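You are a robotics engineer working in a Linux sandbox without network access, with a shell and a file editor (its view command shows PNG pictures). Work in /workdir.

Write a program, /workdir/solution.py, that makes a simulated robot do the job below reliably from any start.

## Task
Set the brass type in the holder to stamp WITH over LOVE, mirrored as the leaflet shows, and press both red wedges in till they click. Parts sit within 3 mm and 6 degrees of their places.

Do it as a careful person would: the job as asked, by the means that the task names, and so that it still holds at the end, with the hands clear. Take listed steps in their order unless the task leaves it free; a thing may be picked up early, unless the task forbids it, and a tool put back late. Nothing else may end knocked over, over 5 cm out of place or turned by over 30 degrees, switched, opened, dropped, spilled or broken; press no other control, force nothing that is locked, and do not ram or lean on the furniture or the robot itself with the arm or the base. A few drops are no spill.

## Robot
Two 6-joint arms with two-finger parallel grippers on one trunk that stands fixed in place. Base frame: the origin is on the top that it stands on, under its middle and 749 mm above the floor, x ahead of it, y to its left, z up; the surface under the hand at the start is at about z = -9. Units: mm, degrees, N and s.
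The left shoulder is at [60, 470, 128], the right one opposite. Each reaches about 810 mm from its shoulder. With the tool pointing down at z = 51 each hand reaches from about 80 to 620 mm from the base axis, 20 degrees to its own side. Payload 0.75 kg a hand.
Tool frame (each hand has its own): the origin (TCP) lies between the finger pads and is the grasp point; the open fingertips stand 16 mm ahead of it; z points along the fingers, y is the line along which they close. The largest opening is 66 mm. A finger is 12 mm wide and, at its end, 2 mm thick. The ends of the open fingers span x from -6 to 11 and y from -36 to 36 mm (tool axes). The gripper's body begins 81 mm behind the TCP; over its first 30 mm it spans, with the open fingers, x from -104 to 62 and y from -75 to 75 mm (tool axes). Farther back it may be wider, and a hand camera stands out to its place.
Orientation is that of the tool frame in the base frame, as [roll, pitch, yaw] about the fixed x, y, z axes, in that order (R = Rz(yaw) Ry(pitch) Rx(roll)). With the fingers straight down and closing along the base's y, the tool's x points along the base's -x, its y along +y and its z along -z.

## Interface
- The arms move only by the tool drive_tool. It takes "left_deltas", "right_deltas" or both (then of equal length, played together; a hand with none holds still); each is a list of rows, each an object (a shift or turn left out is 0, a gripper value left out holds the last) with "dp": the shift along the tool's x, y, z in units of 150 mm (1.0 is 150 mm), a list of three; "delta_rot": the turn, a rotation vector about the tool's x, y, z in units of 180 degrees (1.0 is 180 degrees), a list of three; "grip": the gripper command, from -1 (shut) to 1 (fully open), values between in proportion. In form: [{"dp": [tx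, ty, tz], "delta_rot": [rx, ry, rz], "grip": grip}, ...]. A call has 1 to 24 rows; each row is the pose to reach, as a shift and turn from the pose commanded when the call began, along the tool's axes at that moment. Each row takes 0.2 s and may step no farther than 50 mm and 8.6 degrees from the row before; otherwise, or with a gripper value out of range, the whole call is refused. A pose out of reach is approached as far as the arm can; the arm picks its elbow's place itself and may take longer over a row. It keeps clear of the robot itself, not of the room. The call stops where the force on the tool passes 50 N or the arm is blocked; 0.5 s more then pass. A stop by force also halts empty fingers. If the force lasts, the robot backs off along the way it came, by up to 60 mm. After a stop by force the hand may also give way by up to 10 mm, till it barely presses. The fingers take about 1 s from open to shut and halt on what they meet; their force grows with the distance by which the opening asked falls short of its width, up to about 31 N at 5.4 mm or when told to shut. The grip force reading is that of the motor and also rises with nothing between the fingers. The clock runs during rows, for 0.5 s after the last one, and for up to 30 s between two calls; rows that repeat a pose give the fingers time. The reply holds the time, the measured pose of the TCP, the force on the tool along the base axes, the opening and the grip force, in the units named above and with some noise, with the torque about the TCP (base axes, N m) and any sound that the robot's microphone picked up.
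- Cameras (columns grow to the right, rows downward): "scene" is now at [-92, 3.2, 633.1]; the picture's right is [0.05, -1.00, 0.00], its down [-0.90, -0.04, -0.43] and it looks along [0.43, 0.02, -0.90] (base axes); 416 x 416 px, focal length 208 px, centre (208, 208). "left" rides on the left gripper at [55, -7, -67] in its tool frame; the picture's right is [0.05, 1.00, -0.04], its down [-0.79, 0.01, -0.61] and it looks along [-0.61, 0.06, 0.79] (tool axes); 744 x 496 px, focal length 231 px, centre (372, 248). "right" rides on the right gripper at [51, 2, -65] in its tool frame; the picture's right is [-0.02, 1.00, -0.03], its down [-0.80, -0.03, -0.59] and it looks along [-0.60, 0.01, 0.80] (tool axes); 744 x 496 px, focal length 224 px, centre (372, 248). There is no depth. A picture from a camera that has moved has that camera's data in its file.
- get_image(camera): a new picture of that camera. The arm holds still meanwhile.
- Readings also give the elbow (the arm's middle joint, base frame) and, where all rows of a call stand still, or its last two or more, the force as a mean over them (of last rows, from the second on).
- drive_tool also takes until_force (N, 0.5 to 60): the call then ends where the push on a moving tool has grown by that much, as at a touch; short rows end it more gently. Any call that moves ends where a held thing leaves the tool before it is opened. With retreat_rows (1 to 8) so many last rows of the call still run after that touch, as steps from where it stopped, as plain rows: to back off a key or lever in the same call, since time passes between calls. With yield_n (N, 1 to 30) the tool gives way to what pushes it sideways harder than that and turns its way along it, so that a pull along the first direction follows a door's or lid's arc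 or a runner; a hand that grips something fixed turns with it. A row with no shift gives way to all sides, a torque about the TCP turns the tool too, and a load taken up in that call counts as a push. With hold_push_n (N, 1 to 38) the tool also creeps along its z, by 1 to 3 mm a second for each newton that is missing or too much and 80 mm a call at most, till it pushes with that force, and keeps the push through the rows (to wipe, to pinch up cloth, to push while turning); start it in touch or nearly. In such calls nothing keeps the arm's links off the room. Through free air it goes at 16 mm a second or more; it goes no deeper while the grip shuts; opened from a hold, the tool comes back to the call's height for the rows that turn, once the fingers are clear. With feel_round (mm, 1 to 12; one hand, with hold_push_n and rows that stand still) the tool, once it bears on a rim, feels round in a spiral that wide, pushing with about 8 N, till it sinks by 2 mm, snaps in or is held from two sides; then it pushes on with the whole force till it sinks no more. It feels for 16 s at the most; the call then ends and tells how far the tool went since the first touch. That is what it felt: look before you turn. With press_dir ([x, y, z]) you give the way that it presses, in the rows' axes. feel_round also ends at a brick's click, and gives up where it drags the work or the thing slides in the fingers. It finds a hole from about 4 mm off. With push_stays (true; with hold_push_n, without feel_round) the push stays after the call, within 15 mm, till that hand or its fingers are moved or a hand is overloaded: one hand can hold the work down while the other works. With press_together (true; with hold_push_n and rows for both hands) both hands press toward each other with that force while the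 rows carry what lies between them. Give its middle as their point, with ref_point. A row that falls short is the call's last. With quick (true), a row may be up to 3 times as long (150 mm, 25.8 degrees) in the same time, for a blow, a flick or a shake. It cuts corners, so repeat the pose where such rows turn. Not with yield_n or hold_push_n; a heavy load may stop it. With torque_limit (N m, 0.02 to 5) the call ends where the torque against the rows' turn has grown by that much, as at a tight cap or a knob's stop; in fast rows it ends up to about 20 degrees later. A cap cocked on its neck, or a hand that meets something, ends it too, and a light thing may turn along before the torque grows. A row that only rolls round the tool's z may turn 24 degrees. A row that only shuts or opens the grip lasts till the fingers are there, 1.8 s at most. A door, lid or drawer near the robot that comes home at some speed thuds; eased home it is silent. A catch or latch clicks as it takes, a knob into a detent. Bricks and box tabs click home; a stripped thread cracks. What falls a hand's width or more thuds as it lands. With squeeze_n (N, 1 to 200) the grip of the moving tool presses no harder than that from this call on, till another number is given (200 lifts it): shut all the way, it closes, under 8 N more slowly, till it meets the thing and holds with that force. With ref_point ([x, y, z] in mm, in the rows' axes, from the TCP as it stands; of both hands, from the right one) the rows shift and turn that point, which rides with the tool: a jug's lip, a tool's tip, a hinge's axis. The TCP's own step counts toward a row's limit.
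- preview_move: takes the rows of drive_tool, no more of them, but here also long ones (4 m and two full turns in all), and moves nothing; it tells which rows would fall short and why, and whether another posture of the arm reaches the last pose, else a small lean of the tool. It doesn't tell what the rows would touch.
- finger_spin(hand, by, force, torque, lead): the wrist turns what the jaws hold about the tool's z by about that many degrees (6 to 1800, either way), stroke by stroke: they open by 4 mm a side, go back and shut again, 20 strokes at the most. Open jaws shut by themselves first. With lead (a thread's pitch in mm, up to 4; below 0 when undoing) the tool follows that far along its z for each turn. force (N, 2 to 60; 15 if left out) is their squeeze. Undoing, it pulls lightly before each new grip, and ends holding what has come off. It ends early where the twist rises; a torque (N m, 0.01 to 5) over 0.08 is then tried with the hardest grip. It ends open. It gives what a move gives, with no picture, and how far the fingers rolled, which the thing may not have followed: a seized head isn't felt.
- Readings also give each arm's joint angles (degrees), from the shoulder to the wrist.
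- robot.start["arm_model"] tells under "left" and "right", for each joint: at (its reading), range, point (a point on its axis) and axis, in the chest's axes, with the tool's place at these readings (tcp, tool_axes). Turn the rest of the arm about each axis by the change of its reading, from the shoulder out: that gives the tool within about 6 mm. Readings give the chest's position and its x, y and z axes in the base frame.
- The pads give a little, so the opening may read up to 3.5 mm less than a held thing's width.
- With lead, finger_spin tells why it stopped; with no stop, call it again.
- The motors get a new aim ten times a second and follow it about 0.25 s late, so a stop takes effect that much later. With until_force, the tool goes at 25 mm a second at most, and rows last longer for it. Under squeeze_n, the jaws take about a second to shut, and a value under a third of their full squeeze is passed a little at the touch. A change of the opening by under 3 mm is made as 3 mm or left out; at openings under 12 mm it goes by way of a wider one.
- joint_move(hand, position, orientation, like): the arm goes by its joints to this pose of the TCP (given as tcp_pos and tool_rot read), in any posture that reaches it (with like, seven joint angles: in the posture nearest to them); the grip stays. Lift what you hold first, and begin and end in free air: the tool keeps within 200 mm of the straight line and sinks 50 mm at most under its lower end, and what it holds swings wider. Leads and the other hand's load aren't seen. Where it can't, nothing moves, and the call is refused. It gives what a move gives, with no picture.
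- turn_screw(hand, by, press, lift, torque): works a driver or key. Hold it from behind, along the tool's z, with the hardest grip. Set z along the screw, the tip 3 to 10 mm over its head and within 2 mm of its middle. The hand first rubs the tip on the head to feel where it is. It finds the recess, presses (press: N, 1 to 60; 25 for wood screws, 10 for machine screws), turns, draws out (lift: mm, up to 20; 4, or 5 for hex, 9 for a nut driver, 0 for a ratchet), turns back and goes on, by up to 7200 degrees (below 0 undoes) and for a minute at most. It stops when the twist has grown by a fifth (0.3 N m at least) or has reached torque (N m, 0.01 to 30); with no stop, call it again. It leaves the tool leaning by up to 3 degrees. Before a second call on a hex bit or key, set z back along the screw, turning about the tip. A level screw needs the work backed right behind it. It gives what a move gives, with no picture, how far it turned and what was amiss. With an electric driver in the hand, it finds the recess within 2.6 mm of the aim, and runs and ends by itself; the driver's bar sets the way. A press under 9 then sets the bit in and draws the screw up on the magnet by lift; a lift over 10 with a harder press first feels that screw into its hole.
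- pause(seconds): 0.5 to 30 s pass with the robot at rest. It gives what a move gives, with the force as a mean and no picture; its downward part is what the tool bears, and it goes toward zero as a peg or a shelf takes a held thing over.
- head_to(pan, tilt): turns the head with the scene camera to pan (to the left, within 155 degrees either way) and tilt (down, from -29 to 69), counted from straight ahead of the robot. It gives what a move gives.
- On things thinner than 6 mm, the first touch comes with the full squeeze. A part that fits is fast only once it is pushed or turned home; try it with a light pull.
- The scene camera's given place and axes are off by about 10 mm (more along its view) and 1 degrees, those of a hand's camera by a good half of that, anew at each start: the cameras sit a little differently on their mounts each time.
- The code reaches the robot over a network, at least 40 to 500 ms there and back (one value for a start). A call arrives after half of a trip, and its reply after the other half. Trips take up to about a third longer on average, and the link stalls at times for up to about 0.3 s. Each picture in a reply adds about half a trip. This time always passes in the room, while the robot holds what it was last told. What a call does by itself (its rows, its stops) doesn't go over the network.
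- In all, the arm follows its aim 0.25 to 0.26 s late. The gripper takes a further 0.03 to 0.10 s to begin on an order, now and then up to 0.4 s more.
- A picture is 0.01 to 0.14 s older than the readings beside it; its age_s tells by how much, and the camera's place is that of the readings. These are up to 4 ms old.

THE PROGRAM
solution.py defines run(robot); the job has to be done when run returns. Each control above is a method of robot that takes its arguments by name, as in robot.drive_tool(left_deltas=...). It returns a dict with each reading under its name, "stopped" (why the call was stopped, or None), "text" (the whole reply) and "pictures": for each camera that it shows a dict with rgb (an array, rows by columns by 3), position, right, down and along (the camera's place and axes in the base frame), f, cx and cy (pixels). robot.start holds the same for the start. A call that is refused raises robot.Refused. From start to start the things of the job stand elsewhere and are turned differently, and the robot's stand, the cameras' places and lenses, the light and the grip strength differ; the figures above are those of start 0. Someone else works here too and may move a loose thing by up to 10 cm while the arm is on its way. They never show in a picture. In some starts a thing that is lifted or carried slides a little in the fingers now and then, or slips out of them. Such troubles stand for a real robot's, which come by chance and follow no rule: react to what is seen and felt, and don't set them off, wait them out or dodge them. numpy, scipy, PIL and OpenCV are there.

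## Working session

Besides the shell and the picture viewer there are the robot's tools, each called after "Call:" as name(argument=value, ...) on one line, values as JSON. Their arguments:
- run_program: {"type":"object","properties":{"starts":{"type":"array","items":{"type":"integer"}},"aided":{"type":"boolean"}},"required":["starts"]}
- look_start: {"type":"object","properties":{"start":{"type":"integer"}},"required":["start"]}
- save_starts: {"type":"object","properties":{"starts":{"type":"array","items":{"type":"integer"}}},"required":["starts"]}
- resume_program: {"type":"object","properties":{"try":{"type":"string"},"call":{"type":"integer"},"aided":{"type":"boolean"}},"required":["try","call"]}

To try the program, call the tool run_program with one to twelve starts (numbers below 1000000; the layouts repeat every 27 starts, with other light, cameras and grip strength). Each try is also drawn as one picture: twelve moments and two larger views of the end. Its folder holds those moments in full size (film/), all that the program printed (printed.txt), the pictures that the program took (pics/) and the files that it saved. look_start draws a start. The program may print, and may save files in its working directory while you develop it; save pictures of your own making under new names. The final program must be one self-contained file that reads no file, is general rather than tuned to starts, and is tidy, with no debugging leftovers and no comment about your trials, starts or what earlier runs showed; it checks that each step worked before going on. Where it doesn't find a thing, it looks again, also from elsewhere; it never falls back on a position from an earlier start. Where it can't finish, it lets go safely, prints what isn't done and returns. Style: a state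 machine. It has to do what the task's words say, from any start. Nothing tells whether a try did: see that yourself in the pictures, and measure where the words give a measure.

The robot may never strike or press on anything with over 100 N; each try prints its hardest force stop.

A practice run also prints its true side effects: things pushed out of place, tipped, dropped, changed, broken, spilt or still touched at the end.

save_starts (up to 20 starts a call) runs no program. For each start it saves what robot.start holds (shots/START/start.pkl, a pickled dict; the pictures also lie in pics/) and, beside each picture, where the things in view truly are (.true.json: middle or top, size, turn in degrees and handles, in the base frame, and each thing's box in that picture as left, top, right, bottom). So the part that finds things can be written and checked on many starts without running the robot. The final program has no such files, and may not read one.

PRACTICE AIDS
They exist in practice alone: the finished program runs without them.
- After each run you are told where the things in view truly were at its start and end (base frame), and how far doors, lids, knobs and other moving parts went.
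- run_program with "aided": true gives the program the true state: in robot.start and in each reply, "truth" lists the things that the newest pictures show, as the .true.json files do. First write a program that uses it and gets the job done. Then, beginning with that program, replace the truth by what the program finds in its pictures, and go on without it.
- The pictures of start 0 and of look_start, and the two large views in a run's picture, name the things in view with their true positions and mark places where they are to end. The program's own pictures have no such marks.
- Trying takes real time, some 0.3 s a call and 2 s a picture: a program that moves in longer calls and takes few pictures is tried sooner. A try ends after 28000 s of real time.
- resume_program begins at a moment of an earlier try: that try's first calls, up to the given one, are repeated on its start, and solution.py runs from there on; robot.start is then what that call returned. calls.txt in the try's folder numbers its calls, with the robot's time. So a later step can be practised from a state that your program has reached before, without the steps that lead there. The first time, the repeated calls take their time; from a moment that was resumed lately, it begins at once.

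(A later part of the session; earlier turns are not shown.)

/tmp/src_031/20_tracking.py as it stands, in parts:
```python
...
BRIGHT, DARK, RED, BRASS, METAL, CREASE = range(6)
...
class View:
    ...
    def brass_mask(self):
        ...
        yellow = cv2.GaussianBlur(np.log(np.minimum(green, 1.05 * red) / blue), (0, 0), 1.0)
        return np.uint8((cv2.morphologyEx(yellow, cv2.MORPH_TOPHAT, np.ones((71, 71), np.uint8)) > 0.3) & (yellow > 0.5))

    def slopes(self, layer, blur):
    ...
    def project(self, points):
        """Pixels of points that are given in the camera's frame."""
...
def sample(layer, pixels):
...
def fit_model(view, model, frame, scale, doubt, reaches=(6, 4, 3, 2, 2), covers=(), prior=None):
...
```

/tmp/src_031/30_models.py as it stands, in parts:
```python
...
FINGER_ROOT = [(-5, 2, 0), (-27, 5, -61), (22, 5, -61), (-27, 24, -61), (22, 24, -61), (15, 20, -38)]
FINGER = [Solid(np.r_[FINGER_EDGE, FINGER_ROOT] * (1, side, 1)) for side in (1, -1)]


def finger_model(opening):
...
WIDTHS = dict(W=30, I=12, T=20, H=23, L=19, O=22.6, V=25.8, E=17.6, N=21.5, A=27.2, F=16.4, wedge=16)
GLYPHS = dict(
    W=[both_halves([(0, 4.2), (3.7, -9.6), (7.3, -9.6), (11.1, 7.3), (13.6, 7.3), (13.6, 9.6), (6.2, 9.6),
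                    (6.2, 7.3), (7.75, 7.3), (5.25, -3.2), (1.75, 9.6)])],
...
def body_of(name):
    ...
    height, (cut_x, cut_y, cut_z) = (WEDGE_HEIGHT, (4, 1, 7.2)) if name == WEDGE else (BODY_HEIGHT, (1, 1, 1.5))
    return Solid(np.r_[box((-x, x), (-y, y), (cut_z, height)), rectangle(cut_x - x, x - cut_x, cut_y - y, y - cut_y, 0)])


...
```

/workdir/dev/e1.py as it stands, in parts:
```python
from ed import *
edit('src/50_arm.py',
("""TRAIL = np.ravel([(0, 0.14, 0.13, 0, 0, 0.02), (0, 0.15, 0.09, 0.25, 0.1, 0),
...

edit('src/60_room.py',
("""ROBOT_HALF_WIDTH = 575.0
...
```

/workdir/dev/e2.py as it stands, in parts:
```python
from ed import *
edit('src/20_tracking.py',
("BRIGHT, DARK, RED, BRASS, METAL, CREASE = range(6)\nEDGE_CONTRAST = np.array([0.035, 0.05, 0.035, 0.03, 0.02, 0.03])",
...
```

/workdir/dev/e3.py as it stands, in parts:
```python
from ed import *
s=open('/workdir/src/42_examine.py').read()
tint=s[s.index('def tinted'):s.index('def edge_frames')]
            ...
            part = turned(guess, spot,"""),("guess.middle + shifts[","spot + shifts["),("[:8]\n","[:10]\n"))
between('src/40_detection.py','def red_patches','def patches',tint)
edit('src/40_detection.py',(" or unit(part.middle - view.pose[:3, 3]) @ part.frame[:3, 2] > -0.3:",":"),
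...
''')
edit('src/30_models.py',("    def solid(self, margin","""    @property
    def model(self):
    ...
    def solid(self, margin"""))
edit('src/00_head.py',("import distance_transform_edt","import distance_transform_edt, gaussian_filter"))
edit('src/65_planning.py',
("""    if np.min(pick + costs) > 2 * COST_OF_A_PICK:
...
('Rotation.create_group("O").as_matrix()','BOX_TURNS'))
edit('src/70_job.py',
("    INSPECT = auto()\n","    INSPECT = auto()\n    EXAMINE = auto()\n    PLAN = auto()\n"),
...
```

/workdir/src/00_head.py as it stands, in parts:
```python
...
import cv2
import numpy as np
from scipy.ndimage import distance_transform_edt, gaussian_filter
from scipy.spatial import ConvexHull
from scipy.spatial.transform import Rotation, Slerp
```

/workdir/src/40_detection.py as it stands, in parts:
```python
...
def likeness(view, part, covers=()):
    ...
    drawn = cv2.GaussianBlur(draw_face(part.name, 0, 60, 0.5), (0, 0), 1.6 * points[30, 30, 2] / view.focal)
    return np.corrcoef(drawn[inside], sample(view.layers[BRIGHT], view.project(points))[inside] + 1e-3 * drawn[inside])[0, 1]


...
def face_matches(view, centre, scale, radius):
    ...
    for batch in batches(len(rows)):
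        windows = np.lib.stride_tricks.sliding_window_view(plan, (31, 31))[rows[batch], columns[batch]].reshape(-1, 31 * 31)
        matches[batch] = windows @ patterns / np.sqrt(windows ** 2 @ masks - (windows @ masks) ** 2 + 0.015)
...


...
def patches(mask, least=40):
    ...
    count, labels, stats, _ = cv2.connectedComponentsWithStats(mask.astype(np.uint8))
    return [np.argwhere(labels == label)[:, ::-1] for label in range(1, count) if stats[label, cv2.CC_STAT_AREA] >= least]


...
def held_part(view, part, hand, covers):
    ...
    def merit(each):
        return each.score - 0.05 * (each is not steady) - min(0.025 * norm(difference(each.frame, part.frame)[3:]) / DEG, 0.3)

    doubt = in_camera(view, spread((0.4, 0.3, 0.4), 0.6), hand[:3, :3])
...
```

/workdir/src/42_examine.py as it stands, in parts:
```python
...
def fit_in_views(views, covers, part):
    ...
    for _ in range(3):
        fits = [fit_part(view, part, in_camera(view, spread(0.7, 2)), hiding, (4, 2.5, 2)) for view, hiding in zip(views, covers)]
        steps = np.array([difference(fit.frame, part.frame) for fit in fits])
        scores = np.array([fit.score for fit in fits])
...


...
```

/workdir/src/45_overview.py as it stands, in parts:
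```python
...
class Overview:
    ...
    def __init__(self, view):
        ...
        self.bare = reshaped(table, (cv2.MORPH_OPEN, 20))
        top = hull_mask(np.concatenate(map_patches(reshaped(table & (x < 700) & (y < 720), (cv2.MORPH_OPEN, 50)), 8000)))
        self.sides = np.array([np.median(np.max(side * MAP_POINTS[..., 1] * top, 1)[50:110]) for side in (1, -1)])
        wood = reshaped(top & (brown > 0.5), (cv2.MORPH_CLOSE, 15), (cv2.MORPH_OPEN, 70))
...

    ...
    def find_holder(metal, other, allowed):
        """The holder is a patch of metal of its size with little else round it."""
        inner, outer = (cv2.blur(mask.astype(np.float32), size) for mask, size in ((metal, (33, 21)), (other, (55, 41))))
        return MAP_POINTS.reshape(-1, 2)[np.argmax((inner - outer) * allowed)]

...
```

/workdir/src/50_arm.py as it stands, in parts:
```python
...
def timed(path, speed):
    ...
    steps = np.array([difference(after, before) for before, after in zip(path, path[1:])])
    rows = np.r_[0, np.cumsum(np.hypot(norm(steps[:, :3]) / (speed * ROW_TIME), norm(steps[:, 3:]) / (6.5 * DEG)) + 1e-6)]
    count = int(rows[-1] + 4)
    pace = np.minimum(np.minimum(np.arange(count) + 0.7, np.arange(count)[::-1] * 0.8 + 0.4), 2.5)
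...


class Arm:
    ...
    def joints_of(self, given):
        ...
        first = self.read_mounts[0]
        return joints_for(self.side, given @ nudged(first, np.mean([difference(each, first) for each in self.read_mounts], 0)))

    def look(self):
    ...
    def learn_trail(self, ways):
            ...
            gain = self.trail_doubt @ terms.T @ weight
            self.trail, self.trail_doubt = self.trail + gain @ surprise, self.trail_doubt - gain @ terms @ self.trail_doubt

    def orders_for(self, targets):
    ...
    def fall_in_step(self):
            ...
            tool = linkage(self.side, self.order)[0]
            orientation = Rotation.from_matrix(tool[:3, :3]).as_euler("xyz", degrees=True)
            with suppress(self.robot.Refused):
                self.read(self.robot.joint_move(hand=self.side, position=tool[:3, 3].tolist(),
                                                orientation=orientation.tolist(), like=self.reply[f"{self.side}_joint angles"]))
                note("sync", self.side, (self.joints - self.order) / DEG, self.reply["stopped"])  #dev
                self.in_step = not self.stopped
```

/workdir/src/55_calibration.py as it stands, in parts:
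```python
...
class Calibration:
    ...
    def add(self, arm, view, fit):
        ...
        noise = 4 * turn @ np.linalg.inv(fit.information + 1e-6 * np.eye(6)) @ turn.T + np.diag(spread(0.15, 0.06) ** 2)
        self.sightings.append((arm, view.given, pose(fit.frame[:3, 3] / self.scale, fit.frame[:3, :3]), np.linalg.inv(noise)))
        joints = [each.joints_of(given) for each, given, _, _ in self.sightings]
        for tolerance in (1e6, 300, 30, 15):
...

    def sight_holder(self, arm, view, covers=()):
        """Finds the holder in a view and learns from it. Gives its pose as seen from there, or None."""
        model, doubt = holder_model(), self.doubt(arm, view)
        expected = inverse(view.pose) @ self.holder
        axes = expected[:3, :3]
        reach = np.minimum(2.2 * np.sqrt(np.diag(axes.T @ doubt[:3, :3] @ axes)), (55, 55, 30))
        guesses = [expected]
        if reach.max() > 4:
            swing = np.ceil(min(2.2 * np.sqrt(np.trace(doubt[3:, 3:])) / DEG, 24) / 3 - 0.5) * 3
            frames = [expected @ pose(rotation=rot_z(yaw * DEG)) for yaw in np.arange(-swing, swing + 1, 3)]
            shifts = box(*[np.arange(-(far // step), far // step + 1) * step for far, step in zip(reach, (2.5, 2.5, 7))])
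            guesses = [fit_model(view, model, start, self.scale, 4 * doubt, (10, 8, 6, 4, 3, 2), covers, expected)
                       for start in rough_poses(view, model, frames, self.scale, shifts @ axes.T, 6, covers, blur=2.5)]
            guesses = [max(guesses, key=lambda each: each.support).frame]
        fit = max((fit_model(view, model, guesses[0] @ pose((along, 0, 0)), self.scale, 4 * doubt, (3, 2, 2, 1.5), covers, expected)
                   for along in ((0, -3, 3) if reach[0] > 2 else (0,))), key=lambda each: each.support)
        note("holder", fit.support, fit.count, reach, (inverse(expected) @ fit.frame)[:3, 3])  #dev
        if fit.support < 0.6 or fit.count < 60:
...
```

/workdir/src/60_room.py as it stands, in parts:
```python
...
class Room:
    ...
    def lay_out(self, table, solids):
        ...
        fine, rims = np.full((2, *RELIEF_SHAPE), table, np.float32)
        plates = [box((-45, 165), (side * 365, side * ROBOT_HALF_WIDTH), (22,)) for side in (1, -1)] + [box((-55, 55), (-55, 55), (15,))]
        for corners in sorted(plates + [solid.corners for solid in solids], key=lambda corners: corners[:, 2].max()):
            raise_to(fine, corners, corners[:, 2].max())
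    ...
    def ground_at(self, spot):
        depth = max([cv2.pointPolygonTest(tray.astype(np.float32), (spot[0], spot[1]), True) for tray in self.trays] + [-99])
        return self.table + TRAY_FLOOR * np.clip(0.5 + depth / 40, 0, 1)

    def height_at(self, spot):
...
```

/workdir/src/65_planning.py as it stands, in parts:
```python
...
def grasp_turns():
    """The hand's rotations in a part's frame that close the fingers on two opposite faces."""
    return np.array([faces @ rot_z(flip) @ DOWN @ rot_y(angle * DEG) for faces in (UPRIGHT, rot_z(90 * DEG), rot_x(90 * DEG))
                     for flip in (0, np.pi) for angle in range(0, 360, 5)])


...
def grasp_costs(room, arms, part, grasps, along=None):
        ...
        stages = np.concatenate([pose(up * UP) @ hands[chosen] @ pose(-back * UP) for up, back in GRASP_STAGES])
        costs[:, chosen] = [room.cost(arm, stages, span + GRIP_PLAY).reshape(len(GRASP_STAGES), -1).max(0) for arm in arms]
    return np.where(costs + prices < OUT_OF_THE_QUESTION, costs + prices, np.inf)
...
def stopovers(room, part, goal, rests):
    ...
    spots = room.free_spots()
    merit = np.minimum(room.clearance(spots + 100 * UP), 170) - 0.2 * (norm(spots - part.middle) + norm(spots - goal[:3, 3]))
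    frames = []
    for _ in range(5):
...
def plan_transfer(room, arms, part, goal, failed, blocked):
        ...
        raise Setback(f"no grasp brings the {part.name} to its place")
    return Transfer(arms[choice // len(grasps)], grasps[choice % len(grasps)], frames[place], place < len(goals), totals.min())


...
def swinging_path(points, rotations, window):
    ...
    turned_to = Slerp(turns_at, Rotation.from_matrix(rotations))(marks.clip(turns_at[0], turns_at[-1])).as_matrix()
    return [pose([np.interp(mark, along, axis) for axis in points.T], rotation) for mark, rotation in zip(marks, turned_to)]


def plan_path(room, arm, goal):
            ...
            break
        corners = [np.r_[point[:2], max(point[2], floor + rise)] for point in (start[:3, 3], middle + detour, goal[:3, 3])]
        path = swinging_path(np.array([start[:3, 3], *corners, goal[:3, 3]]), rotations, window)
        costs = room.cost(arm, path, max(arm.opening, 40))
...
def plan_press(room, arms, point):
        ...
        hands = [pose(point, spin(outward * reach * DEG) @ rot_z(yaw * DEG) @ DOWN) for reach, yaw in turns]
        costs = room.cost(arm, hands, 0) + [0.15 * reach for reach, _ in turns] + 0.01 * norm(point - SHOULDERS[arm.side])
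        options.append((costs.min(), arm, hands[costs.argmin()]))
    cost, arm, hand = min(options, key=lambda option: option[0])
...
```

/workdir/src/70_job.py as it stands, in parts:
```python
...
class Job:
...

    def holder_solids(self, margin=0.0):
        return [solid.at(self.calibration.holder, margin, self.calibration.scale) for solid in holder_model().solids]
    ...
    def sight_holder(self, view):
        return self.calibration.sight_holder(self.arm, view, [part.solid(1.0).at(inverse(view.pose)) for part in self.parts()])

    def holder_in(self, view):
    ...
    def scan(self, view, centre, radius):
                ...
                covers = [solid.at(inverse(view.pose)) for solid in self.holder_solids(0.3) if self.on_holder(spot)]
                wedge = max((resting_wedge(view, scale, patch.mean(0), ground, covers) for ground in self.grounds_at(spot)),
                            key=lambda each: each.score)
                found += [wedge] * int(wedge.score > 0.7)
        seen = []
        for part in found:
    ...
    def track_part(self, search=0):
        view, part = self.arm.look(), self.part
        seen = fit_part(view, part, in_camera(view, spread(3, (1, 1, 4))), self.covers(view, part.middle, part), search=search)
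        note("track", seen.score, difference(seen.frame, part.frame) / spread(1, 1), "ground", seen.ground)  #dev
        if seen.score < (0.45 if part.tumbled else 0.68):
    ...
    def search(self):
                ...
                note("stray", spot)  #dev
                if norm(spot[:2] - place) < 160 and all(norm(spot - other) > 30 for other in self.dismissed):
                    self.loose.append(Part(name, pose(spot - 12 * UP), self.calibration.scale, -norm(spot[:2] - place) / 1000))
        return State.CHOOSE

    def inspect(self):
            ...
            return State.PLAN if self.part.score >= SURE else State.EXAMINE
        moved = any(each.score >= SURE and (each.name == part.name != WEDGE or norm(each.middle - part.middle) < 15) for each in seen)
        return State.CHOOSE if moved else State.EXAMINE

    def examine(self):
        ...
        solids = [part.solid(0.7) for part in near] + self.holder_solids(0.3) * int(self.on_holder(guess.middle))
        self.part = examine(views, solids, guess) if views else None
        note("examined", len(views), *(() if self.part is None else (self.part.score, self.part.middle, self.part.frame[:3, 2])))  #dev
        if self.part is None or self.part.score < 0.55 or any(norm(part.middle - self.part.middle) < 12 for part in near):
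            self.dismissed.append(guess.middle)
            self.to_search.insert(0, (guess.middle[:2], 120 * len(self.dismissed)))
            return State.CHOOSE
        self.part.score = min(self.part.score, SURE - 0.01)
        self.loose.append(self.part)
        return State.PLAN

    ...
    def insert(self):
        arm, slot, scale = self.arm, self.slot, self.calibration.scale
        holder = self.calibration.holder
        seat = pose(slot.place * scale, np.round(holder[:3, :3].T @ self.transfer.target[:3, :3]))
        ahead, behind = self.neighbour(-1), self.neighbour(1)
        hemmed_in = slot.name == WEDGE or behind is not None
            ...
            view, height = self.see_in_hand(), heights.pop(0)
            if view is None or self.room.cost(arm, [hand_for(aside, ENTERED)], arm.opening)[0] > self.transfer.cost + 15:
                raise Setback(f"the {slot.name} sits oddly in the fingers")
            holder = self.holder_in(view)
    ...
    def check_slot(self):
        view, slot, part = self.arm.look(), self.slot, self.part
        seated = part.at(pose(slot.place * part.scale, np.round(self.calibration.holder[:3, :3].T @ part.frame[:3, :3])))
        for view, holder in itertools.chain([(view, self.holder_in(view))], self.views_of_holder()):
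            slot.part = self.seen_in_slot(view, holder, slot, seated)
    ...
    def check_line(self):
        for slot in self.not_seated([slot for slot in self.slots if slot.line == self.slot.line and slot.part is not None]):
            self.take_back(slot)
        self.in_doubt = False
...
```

```bash
cd /workdir && cp -r src /tmp/src_pretidy && python3 - <<'E'
import sys;sys.path.insert(0,'dev')
from ed import *
edit('src/20_tracking.py',
("""        return np.uint8((cv2.morphologyEx(yellow, cv2.MORPH_TOPHAT, np.ones((71, 71), np.uint8)) > 0.3) & (yellow > 0.5))
""","""        yellower = cv2.morphologyEx(yellow, cv2.MORPH_TOPHAT, np.ones((71, 71), np.uint8))
        return np.uint8((yellower > 0.3) & (yellow > 0.5))
"""))
edit('src/30_models.py',
("""    return Solid(np.r_[box((-x, x), (-y, y), (cut_z, height)), rectangle(cut_x - x, x - cut_x, cut_y - y, y - cut_y, 0)])
""","""    foot = rectangle(cut_x - x, x - cut_x, cut_y - y, y - cut_y, 0)
    return Solid(np.r_[box((-x, x), (-y, y), (cut_z, height)), foot])
"""),
("""GLYPHS = dict(
""","""
# The outlines of the mirrored letters, the spare ones included.
GLYPHS = dict(
"""))
edit('src/00_head.py',("import numpy as np\n","import numpy as np\nfrom numpy.lib.stride_tricks import sliding_window_view\n"))
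edit('src/40_detection.py',
("""    return np.corrcoef(drawn[inside], sample(view.layers[BRIGHT], view.project(points))[inside] + 1e-3 * drawn[inside])[0, 1]
""","""    shown = sample(view.layers[BRIGHT], view.project(points))
    return np.corrcoef(drawn[inside], shown[inside] + 1e-3 * drawn[inside])[0, 1]
"""),
("np.lib.stride_tricks.sliding_window_view","sliding_window_view"),
("""    return [np.argwhere(labels == label)[:, ::-1] for label in range(1, count) if stats[label, cv2.CC_STAT_AREA] >= least]
""","""    areas = stats[:, cv2.CC_STAT_AREA]
    return [np.argwhere(labels == label)[:, ::-1] for label in range(1, count) if areas[label] >= least]
"""),
("""        return each.score - 0.05 * (each is not steady) - min(0.025 * norm(difference(each.frame, part.frame)[3:]) / DEG, 0.3)
""","""        swung = norm(difference(each.frame, part.frame)[3:]) / DEG
        return each.score - 0.05 * (each is not steady) - min(0.025 * swung, 0.3)
"""))
edit('src/42_examine.py',
("""hiding, (4, 2.5, 2)) for view, hiding in zip(views, covers)]""","""hiding, (4, 2.5, 2))
                for view, hiding in zip(views, covers)]"""))
edit('src/45_overview.py',
("""        top = hull_mask(np.concatenate(map_patches(reshaped(table & (x < 700) & (y < 720), (cv2.MORPH_OPEN, 50)), 8000)))
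""","""        broad = reshaped(table & (x < 700) & (y < 720), (cv2.MORPH_OPEN, 50))
        top = hull_mask(np.concatenate(map_patches(broad, 8000)))
"""),
("""        inner, outer = (cv2.blur(mask.astype(np.float32), size) for mask, size in ((metal, (33, 21)), (other, (55, 41))))
""","""        inner, outer = cv2.blur(metal.astype(np.float32), (33, 21)), cv2.blur(other.astype(np.float32), (55, 41))
"""))
edit('src/50_arm.py',
("""    rows = np.r_[0, np.cumsum(np.hypot(norm(steps[:, :3]) / (speed * ROW_TIME), norm(steps[:, 3:]) / (6.5 * DEG)) + 1e-6)]
""","""    lengths = np.hypot(norm(steps[:, :3]) / (speed * ROW_TIME), norm(steps[:, 3:]) / (6.5 * DEG))
    rows = np.r_[0, np.cumsum(lengths + 1e-6)]
"""),
("""        return joints_for(self.side, given @ nudged(first, np.mean([difference(each, first) for each in self.read_mounts], 0)))
""","""        mean_mount = nudged(first, np.mean([difference(each, first) for each in self.read_mounts], 0))
        return joints_for(self.side, given @ mean_mount)
"""),
("""            self.trail, self.trail_doubt = self.trail + gain @ surprise, self.trail_doubt - gain @ terms @ self.trail_doubt
""","""            self.trail = self.trail + gain @ surprise
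            self.trail_doubt = self.trail_doubt - gain @ terms @ self.trail_doubt
"""),
("""as_euler("xyz", degrees=True)
            with suppress(self.robot.Refused):
                self.read(self.robot.joint_move(hand=self.side, position=tool[:3, 3].tolist(),
                                                orientation=orientation.tolist(), like=self.reply[f"{self.side}_joint angles"]))
""","""as_euler("xyz", degrees=True).tolist()
            with suppress(self.robot.Refused):
                self.read(self.robot.joint_move(hand=self.side, position=tool[:3, 3].tolist(), orientation=orientation,
                                                like=self.reply[f"{self.side}_joint angles"]))
"""))
edit('src/55_calibration.py',
("""        self.sightings.append((arm, view.given, pose(fit.frame[:3, 3] / self.scale, fit.frame[:3, :3]), np.linalg.inv(noise)))
""","""        unscaled = pose(fit.frame[:3, 3] / self.scale, fit.frame[:3, :3])
        self.sightings.append((arm, view.given, unscaled, np.linalg.inv(noise)))
"""),
("""            shifts = box(*[np.arange(-(far // step), far // step + 1) * step for far, step in zip(reach, (2.5, 2.5, 7))])
""","""            steps = (2.5, 2.5, 7)
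            shifts = box(*[np.arange(-count, count + 1) for count in reach // steps]) * steps
"""),
("""        fit = max((fit_model(view, model, guesses[0] @ pose((along, 0, 0)), self.scale, 4 * doubt, (3, 2, 2, 1.5), covers, expected)
                   for along in ((0, -3, 3) if reach[0] > 2 else (0,))), key=lambda each: each.support)
""","""        starts = [guess @ pose((along, 0, 0)) for along in ((0, -3, 3) if reach[0] > 2 else (0,))]
        fit = best_fit(starts, (3, 2, 2, 1.5))
"""),
("""            guesses = [fit_model(view, model, start, self.scale, 4 * doubt, (10, 8, 6, 4, 3, 2), covers, expected)
                       for start in rough_poses(view, model, frames, self.scale, shifts @ axes.T, 6, covers, blur=2.5)]
            guesses = [max(guesses, key=lambda each: each.support).frame]
""","""            starts = rough_poses(view, model, frames, self.scale, shifts @ axes.T, 6, covers, blur=2.5)
            guess = best_fit(starts, (10, 8, 6, 4, 3, 2)).frame
"""),
("        guesses = [expected]\n","        guess = expected\n"),
("""        model, doubt = holder_model(), self.doubt(arm, view)
""","""        def best_fit(frames, reaches):
            return max((fit_model(view, model, frame, self.scale, 4 * doubt, reaches, covers, expected)
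                        for frame in frames), key=lambda each: each.support)

        model, doubt = holder_model(), self.doubt(arm, view)
"""))
edit('src/60_room.py',
("""for side in (1, -1)] + [box((-55, 55), (-55, 55), (15,))]
""","""for side in (1, -1)]
        plates.append(box((-55, 55), (-55, 55), (15,)))
"""),
("""        depth = max([cv2.pointPolygonTest(tray.astype(np.float32), (spot[0], spot[1]), True) for tray in self.trays] + [-99])
        return self.table + TRAY_FLOOR * np.clip(0.5 + depth / 40, 0, 1)
""","""        depths = [cv2.pointPolygonTest(tray.astype(np.float32), (spot[0], spot[1]), True) for tray in self.trays]
        return self.table + TRAY_FLOOR * np.clip(0.5 + max(depths, default=-np.inf) / 40, 0, 1)
"""))
edit('src/65_planning.py',
("""rot_y(angle * DEG) for faces in (UPRIGHT, rot_z(90 * DEG), rot_x(90 * DEG))
""","""rot_y(angle * DEG)
                     for faces in (UPRIGHT, rot_z(90 * DEG), rot_x(90 * DEG))
"""),
(""".reshape(len(GRASP_STAGES), -1).max(0) for arm in arms]""",""".reshape(-1, chosen.sum()).max(0) for arm in arms]"""),
("""    merit = np.minimum(room.clearance(spots + 100 * UP), 170) - 0.2 * (norm(spots - part.middle) + norm(spots - goal[:3, 3]))
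""","""    way = norm(spots - part.middle) + norm(spots - goal[:3, 3])
    merit = np.minimum(room.clearance(spots + 100 * UP), 170) - 0.2 * way
"""),
("""    return Transfer(arms[choice // len(grasps)], grasps[choice % len(grasps)], frames[place], place < len(goals), totals.min())
""","""    arm, grasp = divmod(choice, len(grasps))
    return Transfer(arms[arm], grasps[grasp], frames[place], place < len(goals), totals.min())
"""),
("""    return [pose([np.interp(mark, along, axis) for axis in points.T], rotation) for mark, rotation in zip(marks, turned_to)]
""","""    positions = np.transpose([np.interp(marks, along, axis) for axis in points.T])
    return list(map(pose, positions, turned_to))
"""),
("""        corners = [np.r_[point[:2], max(point[2], floor + rise)] for point in (start[:3, 3], middle + detour, goal[:3, 3])]
""","""        corners = [(x, y, max(z, floor + rise)) for x, y, z in (start[:3, 3], middle + detour, goal[:3, 3])]
"""),
("""        costs = room.cost(arm, hands, 0) + [0.15 * reach for reach, _ in turns] + 0.01 * norm(point - SHOULDERS[arm.side])
""","""        prices = [0.15 * reach + 0.01 * norm(point - SHOULDERS[arm.side]) for reach, _ in turns]
        costs = room.cost(arm, hands, 0) + prices
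"""))
edit('src/70_job.py',
("""        return self.calibration.sight_holder(self.arm, view, [part.solid(1.0).at(inverse(view.pose)) for part in self.parts()])
""","""        covers = [part.solid(1.0).at(inverse(view.pose)) for part in self.parts()]
        return self.calibration.sight_holder(self.arm, view, covers)
"""),
("""                wedge = max((resting_wedge(view, scale, patch.mean(0), ground, covers) for ground in self.grounds_at(spot)),
                            key=lambda each: each.score)
                found += [wedge] * int(wedge.score > 0.7)
""","""                fits = [resting_wedge(view, scale, patch.mean(0), ground, covers) for ground in self.grounds_at(spot)]
                wedge = max(fits, key=lambda each: each.score)
                if wedge.score > 0.7:
                    found.append(wedge)
"""),
("""        seen = fit_part(view, part, in_camera(view, spread(3, (1, 1, 4))), self.covers(view, part.middle, part), search=search)
""","""        covers = self.covers(view, part.middle, part)
        seen = fit_part(view, part, in_camera(view, spread(3, (1, 1, 4))), covers, search=search)
"""),
("""                if norm(spot[:2] - place) < 160 and all(norm(spot - other) > 30 for other in self.dismissed):
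                    self.loose.append(Part(name, pose(spot - 12 * UP), self.calibration.scale, -norm(spot[:2] - place) / 1000))
""","""                away = norm(spot[:2] - place)
                if away < 160 and all(norm(spot - other) > 30 for other in self.dismissed):
                    self.loose.append(Part(name, pose(spot - 12 * UP), self.calibration.scale, -away / 1000))
"""),
("""        moved = any(each.score >= SURE and (each.name == part.name != WEDGE or norm(each.middle - part.middle) < 15) for each in seen)
""","""        moved = any(each.name == part.name != WEDGE or norm(each.middle - part.middle) < 15
                    for each in seen if each.score >= SURE)
"""),
("""        self.part = examine(views, solids, guess) if views else None
""","""        self.part = found = examine(views, solids, guess) if views else None
"""),
("""        if self.part is None or self.part.score < 0.55 or any(norm(part.middle - self.part.middle) < 12 for part in near):
""","""        if found is None or found.score < 0.55 or any(norm(part.middle - found.middle) < 12 for part in near):
"""),
("""        self.part.score = min(self.part.score, SURE - 0.01)
        self.loose.append(self.part)
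""","""        found.score = min(found.score, SURE - 0.01)
        self.loose.append(found)
"""),
("""            if view is None or self.room.cost(arm, [hand_for(aside, ENTERED)], arm.opening)[0] > self.transfer.cost + 15:
""","""            cost = self.room.cost(arm, [hand_for(aside, ENTERED)], arm.opening)[0]
            if view is None or cost > self.transfer.cost + 15:
"""),
("""        seated = part.at(pose(slot.place * part.scale, np.round(self.calibration.holder[:3, :3].T @ part.frame[:3, :3])))
""","""        seated = part.at(self.seat_for(part.frame))
"""),
("""        arm, slot, scale = self.arm, self.slot, self.calibration.scale
        holder = self.calibration.holder
        seat = pose(slot.place * scale, np.round(holder[:3, :3].T @ self.transfer.target[:3, :3]))
""","""        arm, slot, holder, seat = self.arm, self.slot, self.calibration.holder, self.seat_for(self.transfer.target)
"""),
("""    def holder_solids(self""","""    def seat_for(self, frame):
        \"\"\"How a part that is turned about like this sits in the slot at hand, in the holder's frame.\"\"\"
        turn = np.round(self.calibration.holder[:3, :3].T @ frame[:3, :3])
        return pose(self.slot.place * self.calibration.scale, turn)

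    def holder_solids(self"""),
("""        for slot in self.not_seated([slot for slot in self.slots if slot.line == self.slot.line and slot.part is not None]):
""","""        filled = [slot for slot in self.slots if slot.line == self.slot.line and slot.part is not None]
        for slot in self.not_seated(filled):
"""))
docs=dict(clear_view="Parks both arms where they hide least of the table.",
overview="Maps the table with the head camera.",
calibrate="Has each hand's camera look at the holder from several sides.",
survey="Reads the letters on the trays and finds the wedges.",
choose="Takes the next open slot, and a part for it.",
search="Looks for a missing part in the next likely place. A mere patch of its colour scores below 0.",
inspect="Looks at the part from close by, since it may have been moved.",
examine="Looks from all round at a part that doesn't stand as expected.",
plan="Chooses arm and grasp, and whether the part has to be put down on the way.",
pick="Steers the fingers round the part, grips it and lifts it.",
put_down="Sets the part on the table, to be gripped anew.",
insert="Lowers the part into its channel with some play, and slides it up to its neighbour.",
check_slot="Checks that the part sits in its slot.",
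press="Presses the wedge in with the shut fingers till it clicks.",
check_line="After trouble in a line, marks what doesn't sit in its place there to be set anew.",
check_all="Checks both finished lines.",
recover="After a setback, frees the hand and lifts it.",
retreat="Takes the hand clear of the work.")
edit('src/70_job.py',*[(f"    def {k}(self):\n",f'    def {k}(self):\n        """{v}"""\n') for k,v in docs.items()])
E
python3 build.py final && awk 'length>120{print FNR": "length": "$0}' solution.py; python3 dev/unused.py; python3 build.py dev; python3 dev/replay.py 034_start116; diff <(cut -c1-150 /tmp/replay/notes.txt) <(cut -c1-150 runs/034_start116/notes.txt) | head -8
```

```text
2116 lines
unused def run
2187 lines
[332 p113 628s] cpu 29.1
84c84
< [62 p23 142s] SET W 0.932 [-0.08 0.05 0.39] -0.139 1.46
---
> [62 p23 142s] SET W 0.932 [-0.06 0.05 0.4 ] -0.126 1.47
101c101
< [77 p28 174s] surprise right [ 0.2 -2.36 -3.36 -0.58 0.19 0.07]
---
> [77 p28 174s] surprise right [ 0.2 -2.35 -3.36 -0.58 0.19 0.07]
```

Call:
run_program(starts=[122,117,118,124,125,126,127,128])

```text
start 122: the program ran to its end; ended at 815 s after 395 calls; force stops 0; side effects: none; picture: runs/035_start122/film.png
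truly, at the start (base frame, mm): letter w type middle [340.0, 358.0, 14.0], turned -16.0 degrees; letter i type middle [344.0, -267.0, 14.0], turned -177.0 degrees; letter t type middle [303.0, 401.0, 14.0], turned -157.0 degrees; letter h type middle [294.0, -329.0, 14.0], turned -116.0 degrees; letter l type middle [273.0, -288.0, 14.0], turned -69.0 degrees; letter o type middle [263.0, -179.0, 14.0], turned 174.0 degrees; letter v type middle [227.0, 379.0, 14.0], turned 145.0 degrees; letter e type middle [278.0, 235.0, 14.0], turned -166.0 degrees; locking wedge middle [376.0, 25.0, 6.0], turned -83.0 degrees; locking wedge middle [380.0, -305.0, 13.0], turned -150.0 degrees; letter f type middle [332.0, -177.0, 14.0], turned -72.0 degrees; letter a type middle [263.0, 318.0, 14.0], turned -77.0 degrees; wooden type tray middle [303.0, 328.0, 2.0], turned -77.0 degrees; glue bottle middle [153.0, 205.0, 84.0], turned -128.0 degrees; glue bottle middle [405.0, 560.0, 84.0], turned 78.0 degrees; letter n type middle [362.0, 264.0, 15.0], turned -77.0 degrees
truly, at the end (base frame, mm): letter w type middle [326.0, 14.0, 22.0], turned -87.0 degrees; letter i type middle [324.0, 35.0, 22.0], turned 93.0 degrees; letter t type middle [324.0, 51.0, 22.0], turned -87.0 degrees; letter h type middle [322.0, 73.0, 22.0], turned -87.0 degrees; letter l type middle [277.0, 6.0, 22.0], turned -87.0 degrees; letter o type middle [276.0, 27.0, 22.0], turned -87.0 degrees; letter v type middle [276.0, 52.0, 22.0], turned -87.0 degrees; letter e type middle [275.0, 73.0, 22.0], turned -87.0 degrees; locking wedge middle [273.0, 92.0, 21.0], turned -87.0 degrees; locking wedge middle [322.0, 94.0, 21.0], turned -87.0 degrees; glue bottle middle [405.0, 560.0, 84.0], turned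 78.0 degrees; glue remover bottle middle [515.0, 457.0, 110.0], turned -101.0 degrees; letter a type middle [263.0, 318.0, 14.0], turned -77.0 degrees; wooden type tray middle [303.0, 328.0, 2.0], turned -77.0 degrees; letter n type middle [362.0, 264.0, 15.0], turned -77.0 degrees; wooden type tray middle [315.0, -262.0, 2.0], turned -72.0 degrees
INSERT: the right arm was stopped: stopped in row 5 (right hand): the held thing left the tool; the commanded pose is now the measured one
PICK: the wedge is no longer where it was
[395 p141 815s] cpu 38.8

start 117: the program ran to its end; ended at 698 s after 349 calls; force stops 0; side effects: none; picture: runs/035_start117/film.png
truly, at the start (base frame, mm): letter w type middle [426.0, 351.0, 9.0], turned -172.0 degrees; letter i type middle [266.0, -262.0, 9.0], turned 131.0 degrees; letter t type middle [333.0, 259.0, 9.0], turned -137.0 degrees; letter h type middle [367.0, 450.0, 9.0], turned -14.0 degrees; letter l type middle [268.0, -317.0, 9.0], turned -179.0 degrees; letter o type middle [182.0, -309.0, 9.0], turned 18.0 degrees; letter v type middle [185.0, -179.0, 9.0], turned -56.0 degrees; letter e type middle [169.0, -260.0, 9.0], turned 167.0 degrees; locking wedge middle [149.0, 192.0, 1.0], turned -56.0 degrees; locking wedge middle [447.0, 421.0, 8.0], turned -39.0 degrees; letter f type middle [282.0, -163.0, 10.0], turned -92.0 degrees; letter n type middle [448.0, 264.0, 10.0], turned -95.0 degrees; wooden type tray middle [233.0, -242.0, -2.0], turned -92.0 degrees; letter a type middle [363.0, 352.0, 9.0], turned -95.0 degrees; type setting leaflet middle [607.0, 65.0, 127.0], turned -94.0 degrees; wooden type tray middle [409.0, 348.0, -2.0], turned -95.0 degrees
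truly, at the end (base frame, mm): letter w type middle [370.0, 11.0, 15.0], turned -95.0 degrees; letter i type middle [372.0, 31.0, 15.0], turned -95.0 degrees; letter t type middle [373.0, 46.0, 15.0], turned -95.0 degrees; letter h type middle [375.0, 66.0, 15.0], turned -95.0 degrees; letter l type middle [324.0, 10.0, 15.0], turned -95.0 degrees; letter o type middle [326.0, 29.0, 15.0], turned -95.0 degrees; letter v type middle [328.0, 52.0, 15.0], turned -95.0 degrees; letter e type middle [330.0, 72.0, 15.0], turned -95.0 degrees; locking wedge middle [331.0, 89.0, 15.0], turned 84.0 degrees; locking wedge middle [376.0, 85.0, 15.0], turned -95.0 degrees; letter a type middle [363.0, 352.0, 9.0], turned -95.0 degrees; wooden type tray middle [409.0, 348.0, -2.0], turned -95.0 degrees; wooden type tray middle [233.0, -242.0, -2.0], turned -92.0 degrees; letter n type middle [448.0, 264.0, 10.0], turned -95.0 degrees; letter f type middle [282.0, -163.0, 10.0], turned -92.0 degrees
[349 p124 698s] cpu 30.4

start 118: the program ran to its end; ended at 648 s after 353 calls; force stops 0; side effects: none; picture: runs/035_start118/film.png
truly, at the start (base frame, mm): letter w type middle [326.0, 386.0, 15.0], turned 146.0 degrees; letter i type middle [307.0, -208.0, 15.0], turned 66.0 degrees; letter t type middle [259.0, 421.0, 15.0], turned -105.0 degrees; letter h type middle [201.0, -133.0, 15.0], turned -2.0 degrees; letter l type middle [303.0, 445.0, 15.0], turned 140.0 degrees; letter o type middle [255.0, 306.0, 15.0], turned 107.0 degrees; letter v type middle [186.0, -280.0, 15.0], turned 109.0 degrees; letter e type middle [210.0, -221.0, 15.0], turned 84.0 degrees; locking wedge middle [155.0, 171.0, 6.0], turned -62.0 degrees; locking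 wedge middle [301.0, -292.0, 14.0], turned 109.0 degrees; glue remover bottle middle [442.0, -292.0, 111.0], turned -43.0 degrees; glue bottle middle [463.0, 375.0, 85.0], turned -13.0 degrees; letter n type middle [335.0, 302.0, 15.0], turned -88.0 degrees; letter a type middle [248.0, 372.0, 14.0], turned -88.0 degrees; wooden type tray middle [290.0, 373.0, 3.0], turned -88.0 degrees; framed proof middle [596.0, -240.0, 46.0], turned -93.0 degrees
truly, at the end (base frame, mm): letter w type middle [347.0, 64.0, 22.0], turned -84.0 degrees; letter i type middle [345.0, 86.0, 22.0], turned 96.0 degrees; letter t type middle [343.0, 102.0, 22.0], turned -84.0 degrees; letter h type middle [341.0, 124.0, 22.0], turned -85.0 degrees; letter l type middle [299.0, 54.0, 22.0], turned -84.0 degrees; letter o type middle [297.0, 75.0, 22.0], turned 96.0 degrees; letter v type middle [295.0, 99.0, 22.0], turned -85.0 degrees; letter e type middle [292.0, 122.0, 22.0], turned -84.0 degrees; locking wedge middle [291.0, 140.0, 22.0], turned 94.0 degrees; locking wedge middle [339.0, 144.0, 22.0], turned 95.0 degrees; glue bottle middle [463.0, 375.0, 85.0], turned -13.0 degrees; letter a type middle [248.0, 372.0, 14.0], turned -88.0 degrees; wooden type tray middle [290.0, 373.0, 3.0], turned -88.0 degrees; glue remover bottle middle [442.0, -292.0, 111.0], turned -43.0 degrees; letter n type middle [335.0, 302.0, 15.0], turned -88.0 degrees; wooden type tray middle [250.0, -210.0, 3.0], turned -90.0 degrees
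[353 p120 648s] cpu 28.1

start 124: the program ran to its end; ended at 655 s after 337 calls; force stops 0; side effects: none; picture: runs/035_start124/film.png
truly, at the start (base frame, mm): letter w type middle [345.0, 324.0, 10.0], turned 50.0 degrees; letter i type middle [321.0, -229.0, 10.0], turned 166.0 degrees; letter t type middle [234.0, 404.0, 10.0], turned 119.0 degrees; letter h type middle [217.0, -324.0, 10.0], turned -102.0 degrees; letter l type middle [350.0, 423.0, 10.0], turned 43.0 degrees; letter o type middle [253.0, 278.0, 10.0], turned 175.0 degrees; letter v type middle [211.0, -141.0, 10.0], turned 124.0 degrees; letter e type middle [229.0, -198.0, 10.0], turned -175.0 degrees; locking wedge middle [121.0, 71.0, 1.0], turned 177.0 degrees; locking wedge middle [330.0, -282.0, 10.0], turned 39.0 degrees; letter a type middle [244.0, 341.0, 11.0], turned -84.0 degrees; wooden type tray middle [290.0, 346.0, -2.0], turned -84.0 degrees; letter n type middle [346.0, 271.0, 9.0], turned -84.0 degrees; glue remover bottle middle [524.0, 478.0, 105.0], turned -22.0 degrees; wooden type tray middle [268.0, -222.0, -2.0], turned -85.0 degrees; type setting leaflet middle [548.0, 113.0, 131.0], turned -84.0 degrees
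truly, at the end (base frame, mm): letter w type middle [314.0, 31.0, 18.0], turned -84.0 degrees; letter i type middle [312.0, 53.0, 18.0], turned 96.0 degrees; letter t type middle [310.0, 70.0, 18.0], turned -84.0 degrees; letter h type middle [308.0, 92.0, 18.0], turned 96.0 degrees; letter l type middle [265.0, 20.0, 18.0], turned -84.0 degrees; letter o type middle [263.0, 42.0, 18.0], turned 96.0 degrees; letter v type middle [260.0, 67.0, 18.0], turned -84.0 degrees; letter e type middle [258.0, 89.0, 18.0], turned -84.0 degrees; locking wedge middle [256.0, 108.0, 17.0], turned 95.0 degrees; locking wedge middle [306.0, 113.0, 17.0], turned -86.0 degrees; letter a type middle [244.0, 341.0, 11.0], turned -84.0 degrees; wooden type tray middle [290.0, 346.0, -2.0], turned -84.0 degrees; glue remover bottle middle [524.0, 478.0, 105.0], turned -22.0 degrees; letter n type middle [346.0, 271.0, 9.0], turned -84.0 degrees; wooden type tray middle [268.0, -223.0, -2.0], turned -85.0 degrees; letter f type middle [308.0, -139.0, 10.0], turned -85.0 degrees
[337 p115 655s] cpu 28.3

start 125: the program ran to its end; ended at 599 s after 337 calls; force stops 0; side effects: none; picture: runs/035_start125/film.png
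truly, at the start (base frame, mm): letter w type middle [295.0, 269.0, 13.0], turned 167.0 degrees; letter i type middle [325.0, -278.0, 13.0], turned -81.0 degrees; letter t type middle [163.0, 212.0, 13.0], turned 123.0 degrees; letter h type middle [254.0, -231.0, 13.0], turned -11.0 degrees; letter l type middle [250.0, -287.0, 13.0], turned 102.0 degrees; letter o type middle [209.0, 377.0, 13.0], turned -154.0 degrees; letter v type middle [239.0, -348.0, 13.0], turned 154.0 degrees; letter e type middle [306.0, -375.0, 13.0], turned 134.0 degrees; locking wedge middle [442.0, 202.0, 4.0], turned -21.0 degrees; locking wedge middle [320.0, 340.0, 12.0], turned -32.0 degrees; letter f type middle [340.0, -222.0, 12.0], turned -94.0 degrees; wooden type tray middle [289.0, -292.0, 0.0], turned -94.0 degrees; letter n type middle [265.0, 207.0, 12.0], turned -107.0 degrees; wooden type tray middle [242.0, 290.0, 0.0], turned -107.0 degrees; letter a type middle [198.0, 303.0, 12.0], turned -107.0 degrees; type setting leaflet middle [607.0, -12.0, 136.0], turned -91.0 degrees
truly, at the end (base frame, mm): letter w type middle [362.0, -49.0, 21.0], turned -91.0 degrees; letter i type middle [363.0, -27.0, 21.0], turned -91.0 degrees; letter t type middle [364.0, -9.0, 21.0], turned -91.0 degrees; letter h type middle [363.0, 14.0, 21.0], turned -91.0 degrees; letter l type middle [311.0, -54.0, 21.0], turned -91.0 degrees; letter o type middle [312.0, -31.0, 21.0], turned -91.0 degrees; letter v type middle [312.0, -6.0, 21.0], turned -91.0 degrees; letter e type middle [312.0, 18.0, 21.0], turned -91.0 degrees; locking wedge middle [313.0, 37.0, 20.0], turned 90.0 degrees; locking wedge middle [364.0, 36.0, 20.0], turned -91.0 degrees; glue bottle middle [389.0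, 525.0, 82.0], turned -10.0 degrees; letter a type middle [198.0, 303.0, 12.0], turned -107.0 degrees; wooden type tray middle [289.0, -292.0, 0.0], turned -94.0 degrees; wooden type tray middle [242.0, 290.0, 0.0], turned -107.0 degrees; letter f type middle [340.0, -222.0, 12.0], turned -94.0 degrees; letter n type middle [265.0, 207.0, 12.0], turned -107.0 degrees
[337 p113 599s] cpu 26.1

start 126: the program ran to its end; ended at 638 s after 343 calls; force stops 0; side effects: none; picture: runs/035_start126/film.png
truly, at the start (base frame, mm): letter w type middle [315.0, 341.0, 15.0], turned 107.0 degrees; letter i type middle [291.0, -251.0, 15.0], turned 164.0 degrees; letter t type middle [208.0, -140.0, 15.0], turned -95.0 degrees; letter h type middle [267.0, 384.0, 15.0], turned 67.0 degrees; letter l type middle [223.0, -206.0, 15.0], turned -137.0 degrees; letter o type middle [255.0, 277.0, 15.0], turned 142.0 degrees; letter v type middle [199.0, -306.0, 15.0], turned -156.0 degrees; letter e type middle [343.0, 389.0, 15.0], turned -113.0 degrees; locking wedge middle [225.0, 150.0, 6.0], turned -12.0 degrees; locking wedge middle [306.0, -291.0, 14.0], turned -61.0 degrees; glue bottle middle [438.0, -197.0, 84.0], turned 47.0 degrees; letter f type middle [292.0, -154.0, 14.0], turned -90.0 degrees; glue bottle middle [464.0, -359.0, 84.0], turned 51.0 degrees; wooden type tray middle [249.0, -226.0, 2.0], turned -90.0 degrees; type setting leaflet middle [532.0, 134.0, 136.0], turned -92.0 degrees; letter n type middle [323.0, 256.0, 15.0], turned -100.0 degrees
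truly, at the end (base frame, mm): letter w type middle [329.0, 9.0, 22.0], turned -89.0 degrees; letter i type middle [328.0, 31.0, 22.0], turned 91.0 degrees; letter t type middle [328.0, 48.0, 22.0], turned -89.0 degrees; letter h type middle [328.0, 70.0, 22.0], turned -89.0 degrees; letter l type middle [278.0, 3.0, 22.0], turned -89.0 degrees; letter o type middle [279.0, 25.0, 22.0], turned 91.0 degrees; letter v type middle [279.0, 50.0, 22.0], turned -89.0 degrees; letter e type middle [278.0, 72.0, 22.0], turned -89.0 degrees; locking wedge middle [278.0, 91.0, 22.0], turned 91.0 degrees; locking wedge middle [328.0, 92.0, 22.0], turned 90.0 degrees; glue bottle middle [464.0, -359.0, 84.0], turned 51.0 degrees; letter a type middle [251.0, 341.0, 15.0], turned -100.0 degrees; wooden type tray middle [293.0, 334.0, 2.0], turned -100.0 degrees; letter n type middle [323.0, 256.0, 15.0], turned -100.0 degrees; glue bottle middle [438.0, -197.0, 84.0], turned 47.0 degrees; wooden type tray middle [249.0, -225.0, 2.0], turned -90.0 degrees
[343 p119 638s] cpu 29.1

start 127: the program ran to its end; ended at 684 s after 363 calls; force stops 0; side effects: none; picture: runs/035_start127/film.png
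truly, at the start (base frame, mm): letter w type middle [355.0, 316.0, 11.0], turned 5.0 degrees; letter i type middle [282.0, -187.0, 11.0], turned -117.0 degrees; letter t type middle [267.0, 231.0, 11.0], turned 66.0 degrees; letter h type middle [261.0, 382.0, 11.0], turned 132.0 degrees; letter l type middle [261.0, -267.0, 11.0], turned -15.0 degrees; letter o type middle [136.0, -229.0, 11.0], turned -170.0 degrees; letter v type middle [239.0, -74.0, 11.0], turned 49.0 degrees; letter e type middle [190.0, -131.0, 11.0], turned -146.0 degrees; locking wedge middle [489.0, 273.0, 2.0], turned -116.0 degrees; locking wedge middle [353.0, 391.0, 10.0], turned -120.0 degrees; letter f type middle [310.0, -135.0, 11.0], turned -117.0 degrees; letter n type middle [363.0, 225.0, 12.0], turned -93.0 degrees; letter a type middle [271.0, 303.0, 12.0], turned -93.0 degrees; wooden type tray middle [234.0, -177.0, -1.0], turned -117.0 degrees; wooden type tray middle [319.0, 300.0, -1.0], turned -93.0 degrees; type setting leaflet middle [624.0, 38.0, 122.0], turned -98.0 degrees
truly, at the end (base frame, mm): letter w type middle [380.0, -9.0, 18.0], turned -97.0 degrees; letter i type middle [383.0, 12.0, 18.0], turned 83.0 degrees; letter t type middle [385.0, 28.0, 18.0], turned -97.0 degrees; letter h type middle [388.0, 48.0, 18.0], turned 83.0 degrees; letter l type middle [333.0, -8.0, 18.0], turned -97.0 degrees; letter o type middle [335.0, 12.0, 18.0], turned 83.0 degrees; letter v type middle [338.0, 35.0, 18.0], turned -97.0 degrees; letter e type middle [341.0, 56.0, 18.0], turned -97.0 degrees; locking wedge middle [343.0, 74.0, 17.0], turned 83.0 degrees; locking wedge middle [390.0, 69.0, 17.0], turned -97.0 degrees; glue bottle middle [413.0, 539.0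, 81.0], turned -118.0 degrees; letter a type middle [271.0, 303.0, 12.0], turned -93.0 degrees; glue remover bottle middle [525.0, 434.0, 107.0], turned 16.0 degrees; wooden type tray middle [319.0, 300.0, -1.0], turned -93.0 degrees; letter n type middle [363.0, 225.0, 12.0], turned -93.0 degrees; framed proof middle [552.0, -371.0, 46.0], turned -77.0 degrees
PICK: the T is no longer where it was
INSERT: the left arm was stopped: stopped in row 8 (left hand): the held thing left the tool; the commanded pose is now the measured one
[363 p127 684s] cpu 33.2

start 128: the program ran to its end; ended at 626 s after 336 calls; force stops 0; side effects: none; picture: runs/035_start128/film.png
truly, at the start (base frame, mm): letter w type middle [323.0, 260.0, 8.0], turned 55.0 degrees; letter i type middle [336.0, -319.0, 8.0], turned -43.0 degrees; letter t type middle [289.0, -212.0, 8.0], turned -49.0 degrees; letter h type middle [219.0, -322.0, 8.0], turned -66.0 degrees; letter l type middle [263.0, -258.0, 8.0], turned -33.0 degrees; letter o type middle [358.0, 339.0, 8.0], turned 153.0 degrees; letter v type middle [263.0, 317.0, 8.0], turned 136.0 degrees; letter e type middle [249.0, 174.0, 8.0], turned -2.0 degrees; locking wedge middle [188.0, -91.0, -1.0], turned -34.0 degrees; locking wedge middle [314.0, -396.0, 7.0], turned 125.0 degrees; letter n type middle [337.0, 178.0, 7.0], turned -98.0 degrees; letter f type middle [389.0, -249.0, 8.0], turned -116.0 degrees; wooden type tray middle [300.0, 257.0, -5.0], turned -98.0 degrees; letter a type middle [254.0, 263.0, 8.0], turned -98.0 degrees; type setting leaflet middle [564.0, 59.0, 124.0], turned -92.0 degrees; wooden type tray middle [315.0, -294.0, -5.0], turned -116.0 degrees
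truly, at the end (base frame, mm): letter w type middle [360.0, -50.0, 15.0], turned -91.0 degrees; letter i type middle [361.0, -28.0, 15.0], turned 89.0 degrees; letter t type middle [361.0, -11.0, 15.0], turned -91.0 degrees; letter h type middle [362.0, 11.0, 15.0], turned 89.0 degrees; letter l type middle [310.0, -55.0, 15.0], turned -91.0 degrees; letter o type middle [311.0, -33.0, 15.0], turned 89.0 degrees; letter v type middle [311.0, -8.0, 15.0], turned -91.0 degrees; letter e type middle [311.0, 15.0, 15.0], turned -91.0 degrees; locking wedge middle [312.0, 34.0, 14.0], turned 90.0 degrees; locking wedge middle [362.0, 33.0, 14.0], turned 89.0 degrees; glue remover bottle middle [437.0, 476.0, 103.0], turned -15.0 degrees; wooden type tray middle [315.0, -294.0, -5.0], turned -116.0 degrees; letter a type middle [254.0, 263.0, 8.0], turned -98.0 degrees; wooden type tray middle [301.0, 257.0, -5.0], turned -98.0 degrees; letter f type middle [390.0, -249.0, 8.0], turned -116.0 degrees; framed proof middle [569.0, -371.0, 43.0], turned -145.0 degrees
[336 p113 626s] cpu 27.1
```

```bash
cd /workdir && python3 dev/verdict.py 035 | grep -v "shift at release"
```

```text
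035_start117 OK  [349 p124 698s] cpu 30.4 snaps 2 ['24.8', '24.7'] picks 12 search 0
035_start118 OK  [353 p120 648s] cpu 28.1 snaps 2 ['24.4', '28.5'] picks 12 search 0
035_start122 OK  [395 p141 815s] cpu 38.8 snaps 2 ['9.0', '8.8'] picks 14 search 1
     [129 p47 276s] SETBACK the right arm was stopped: stopped in row 5 (right hand): the held thing left the tool; the commanded pose is now the measured one
     [165 p60 343s] SETBACK the wedge is no longer where it was
035_start124 OK  [337 p115 655s] cpu 28.3 snaps 2 ['27.2', '28.7'] picks 11 search 2
035_start125 OK  [337 p113 599s] cpu 26.1 snaps 2 ['18.1', '28.1'] picks 11 search 0
035_start126 OK  [343 p119 638s] cpu 29.1 snaps 2 ['13.5', '25.4'] picks 11 search 0
035_start127 OK  [363 p127 684s] cpu 33.2 snaps 2 ['5.5', '7.9'] picks 13 search 1
     [97 p34 196s] SETBACK the T is no longer where it was
     [241 p86 442s] SETBACK the left arm was stopped: stopped in row 8 (left hand): the held thing left the tool; the commanded pose is now the measured one
035_start128 OK  [336 p113 626s] cpu 27.1 snaps 2 ['22.3', '28.0'] picks 11 search 0
```

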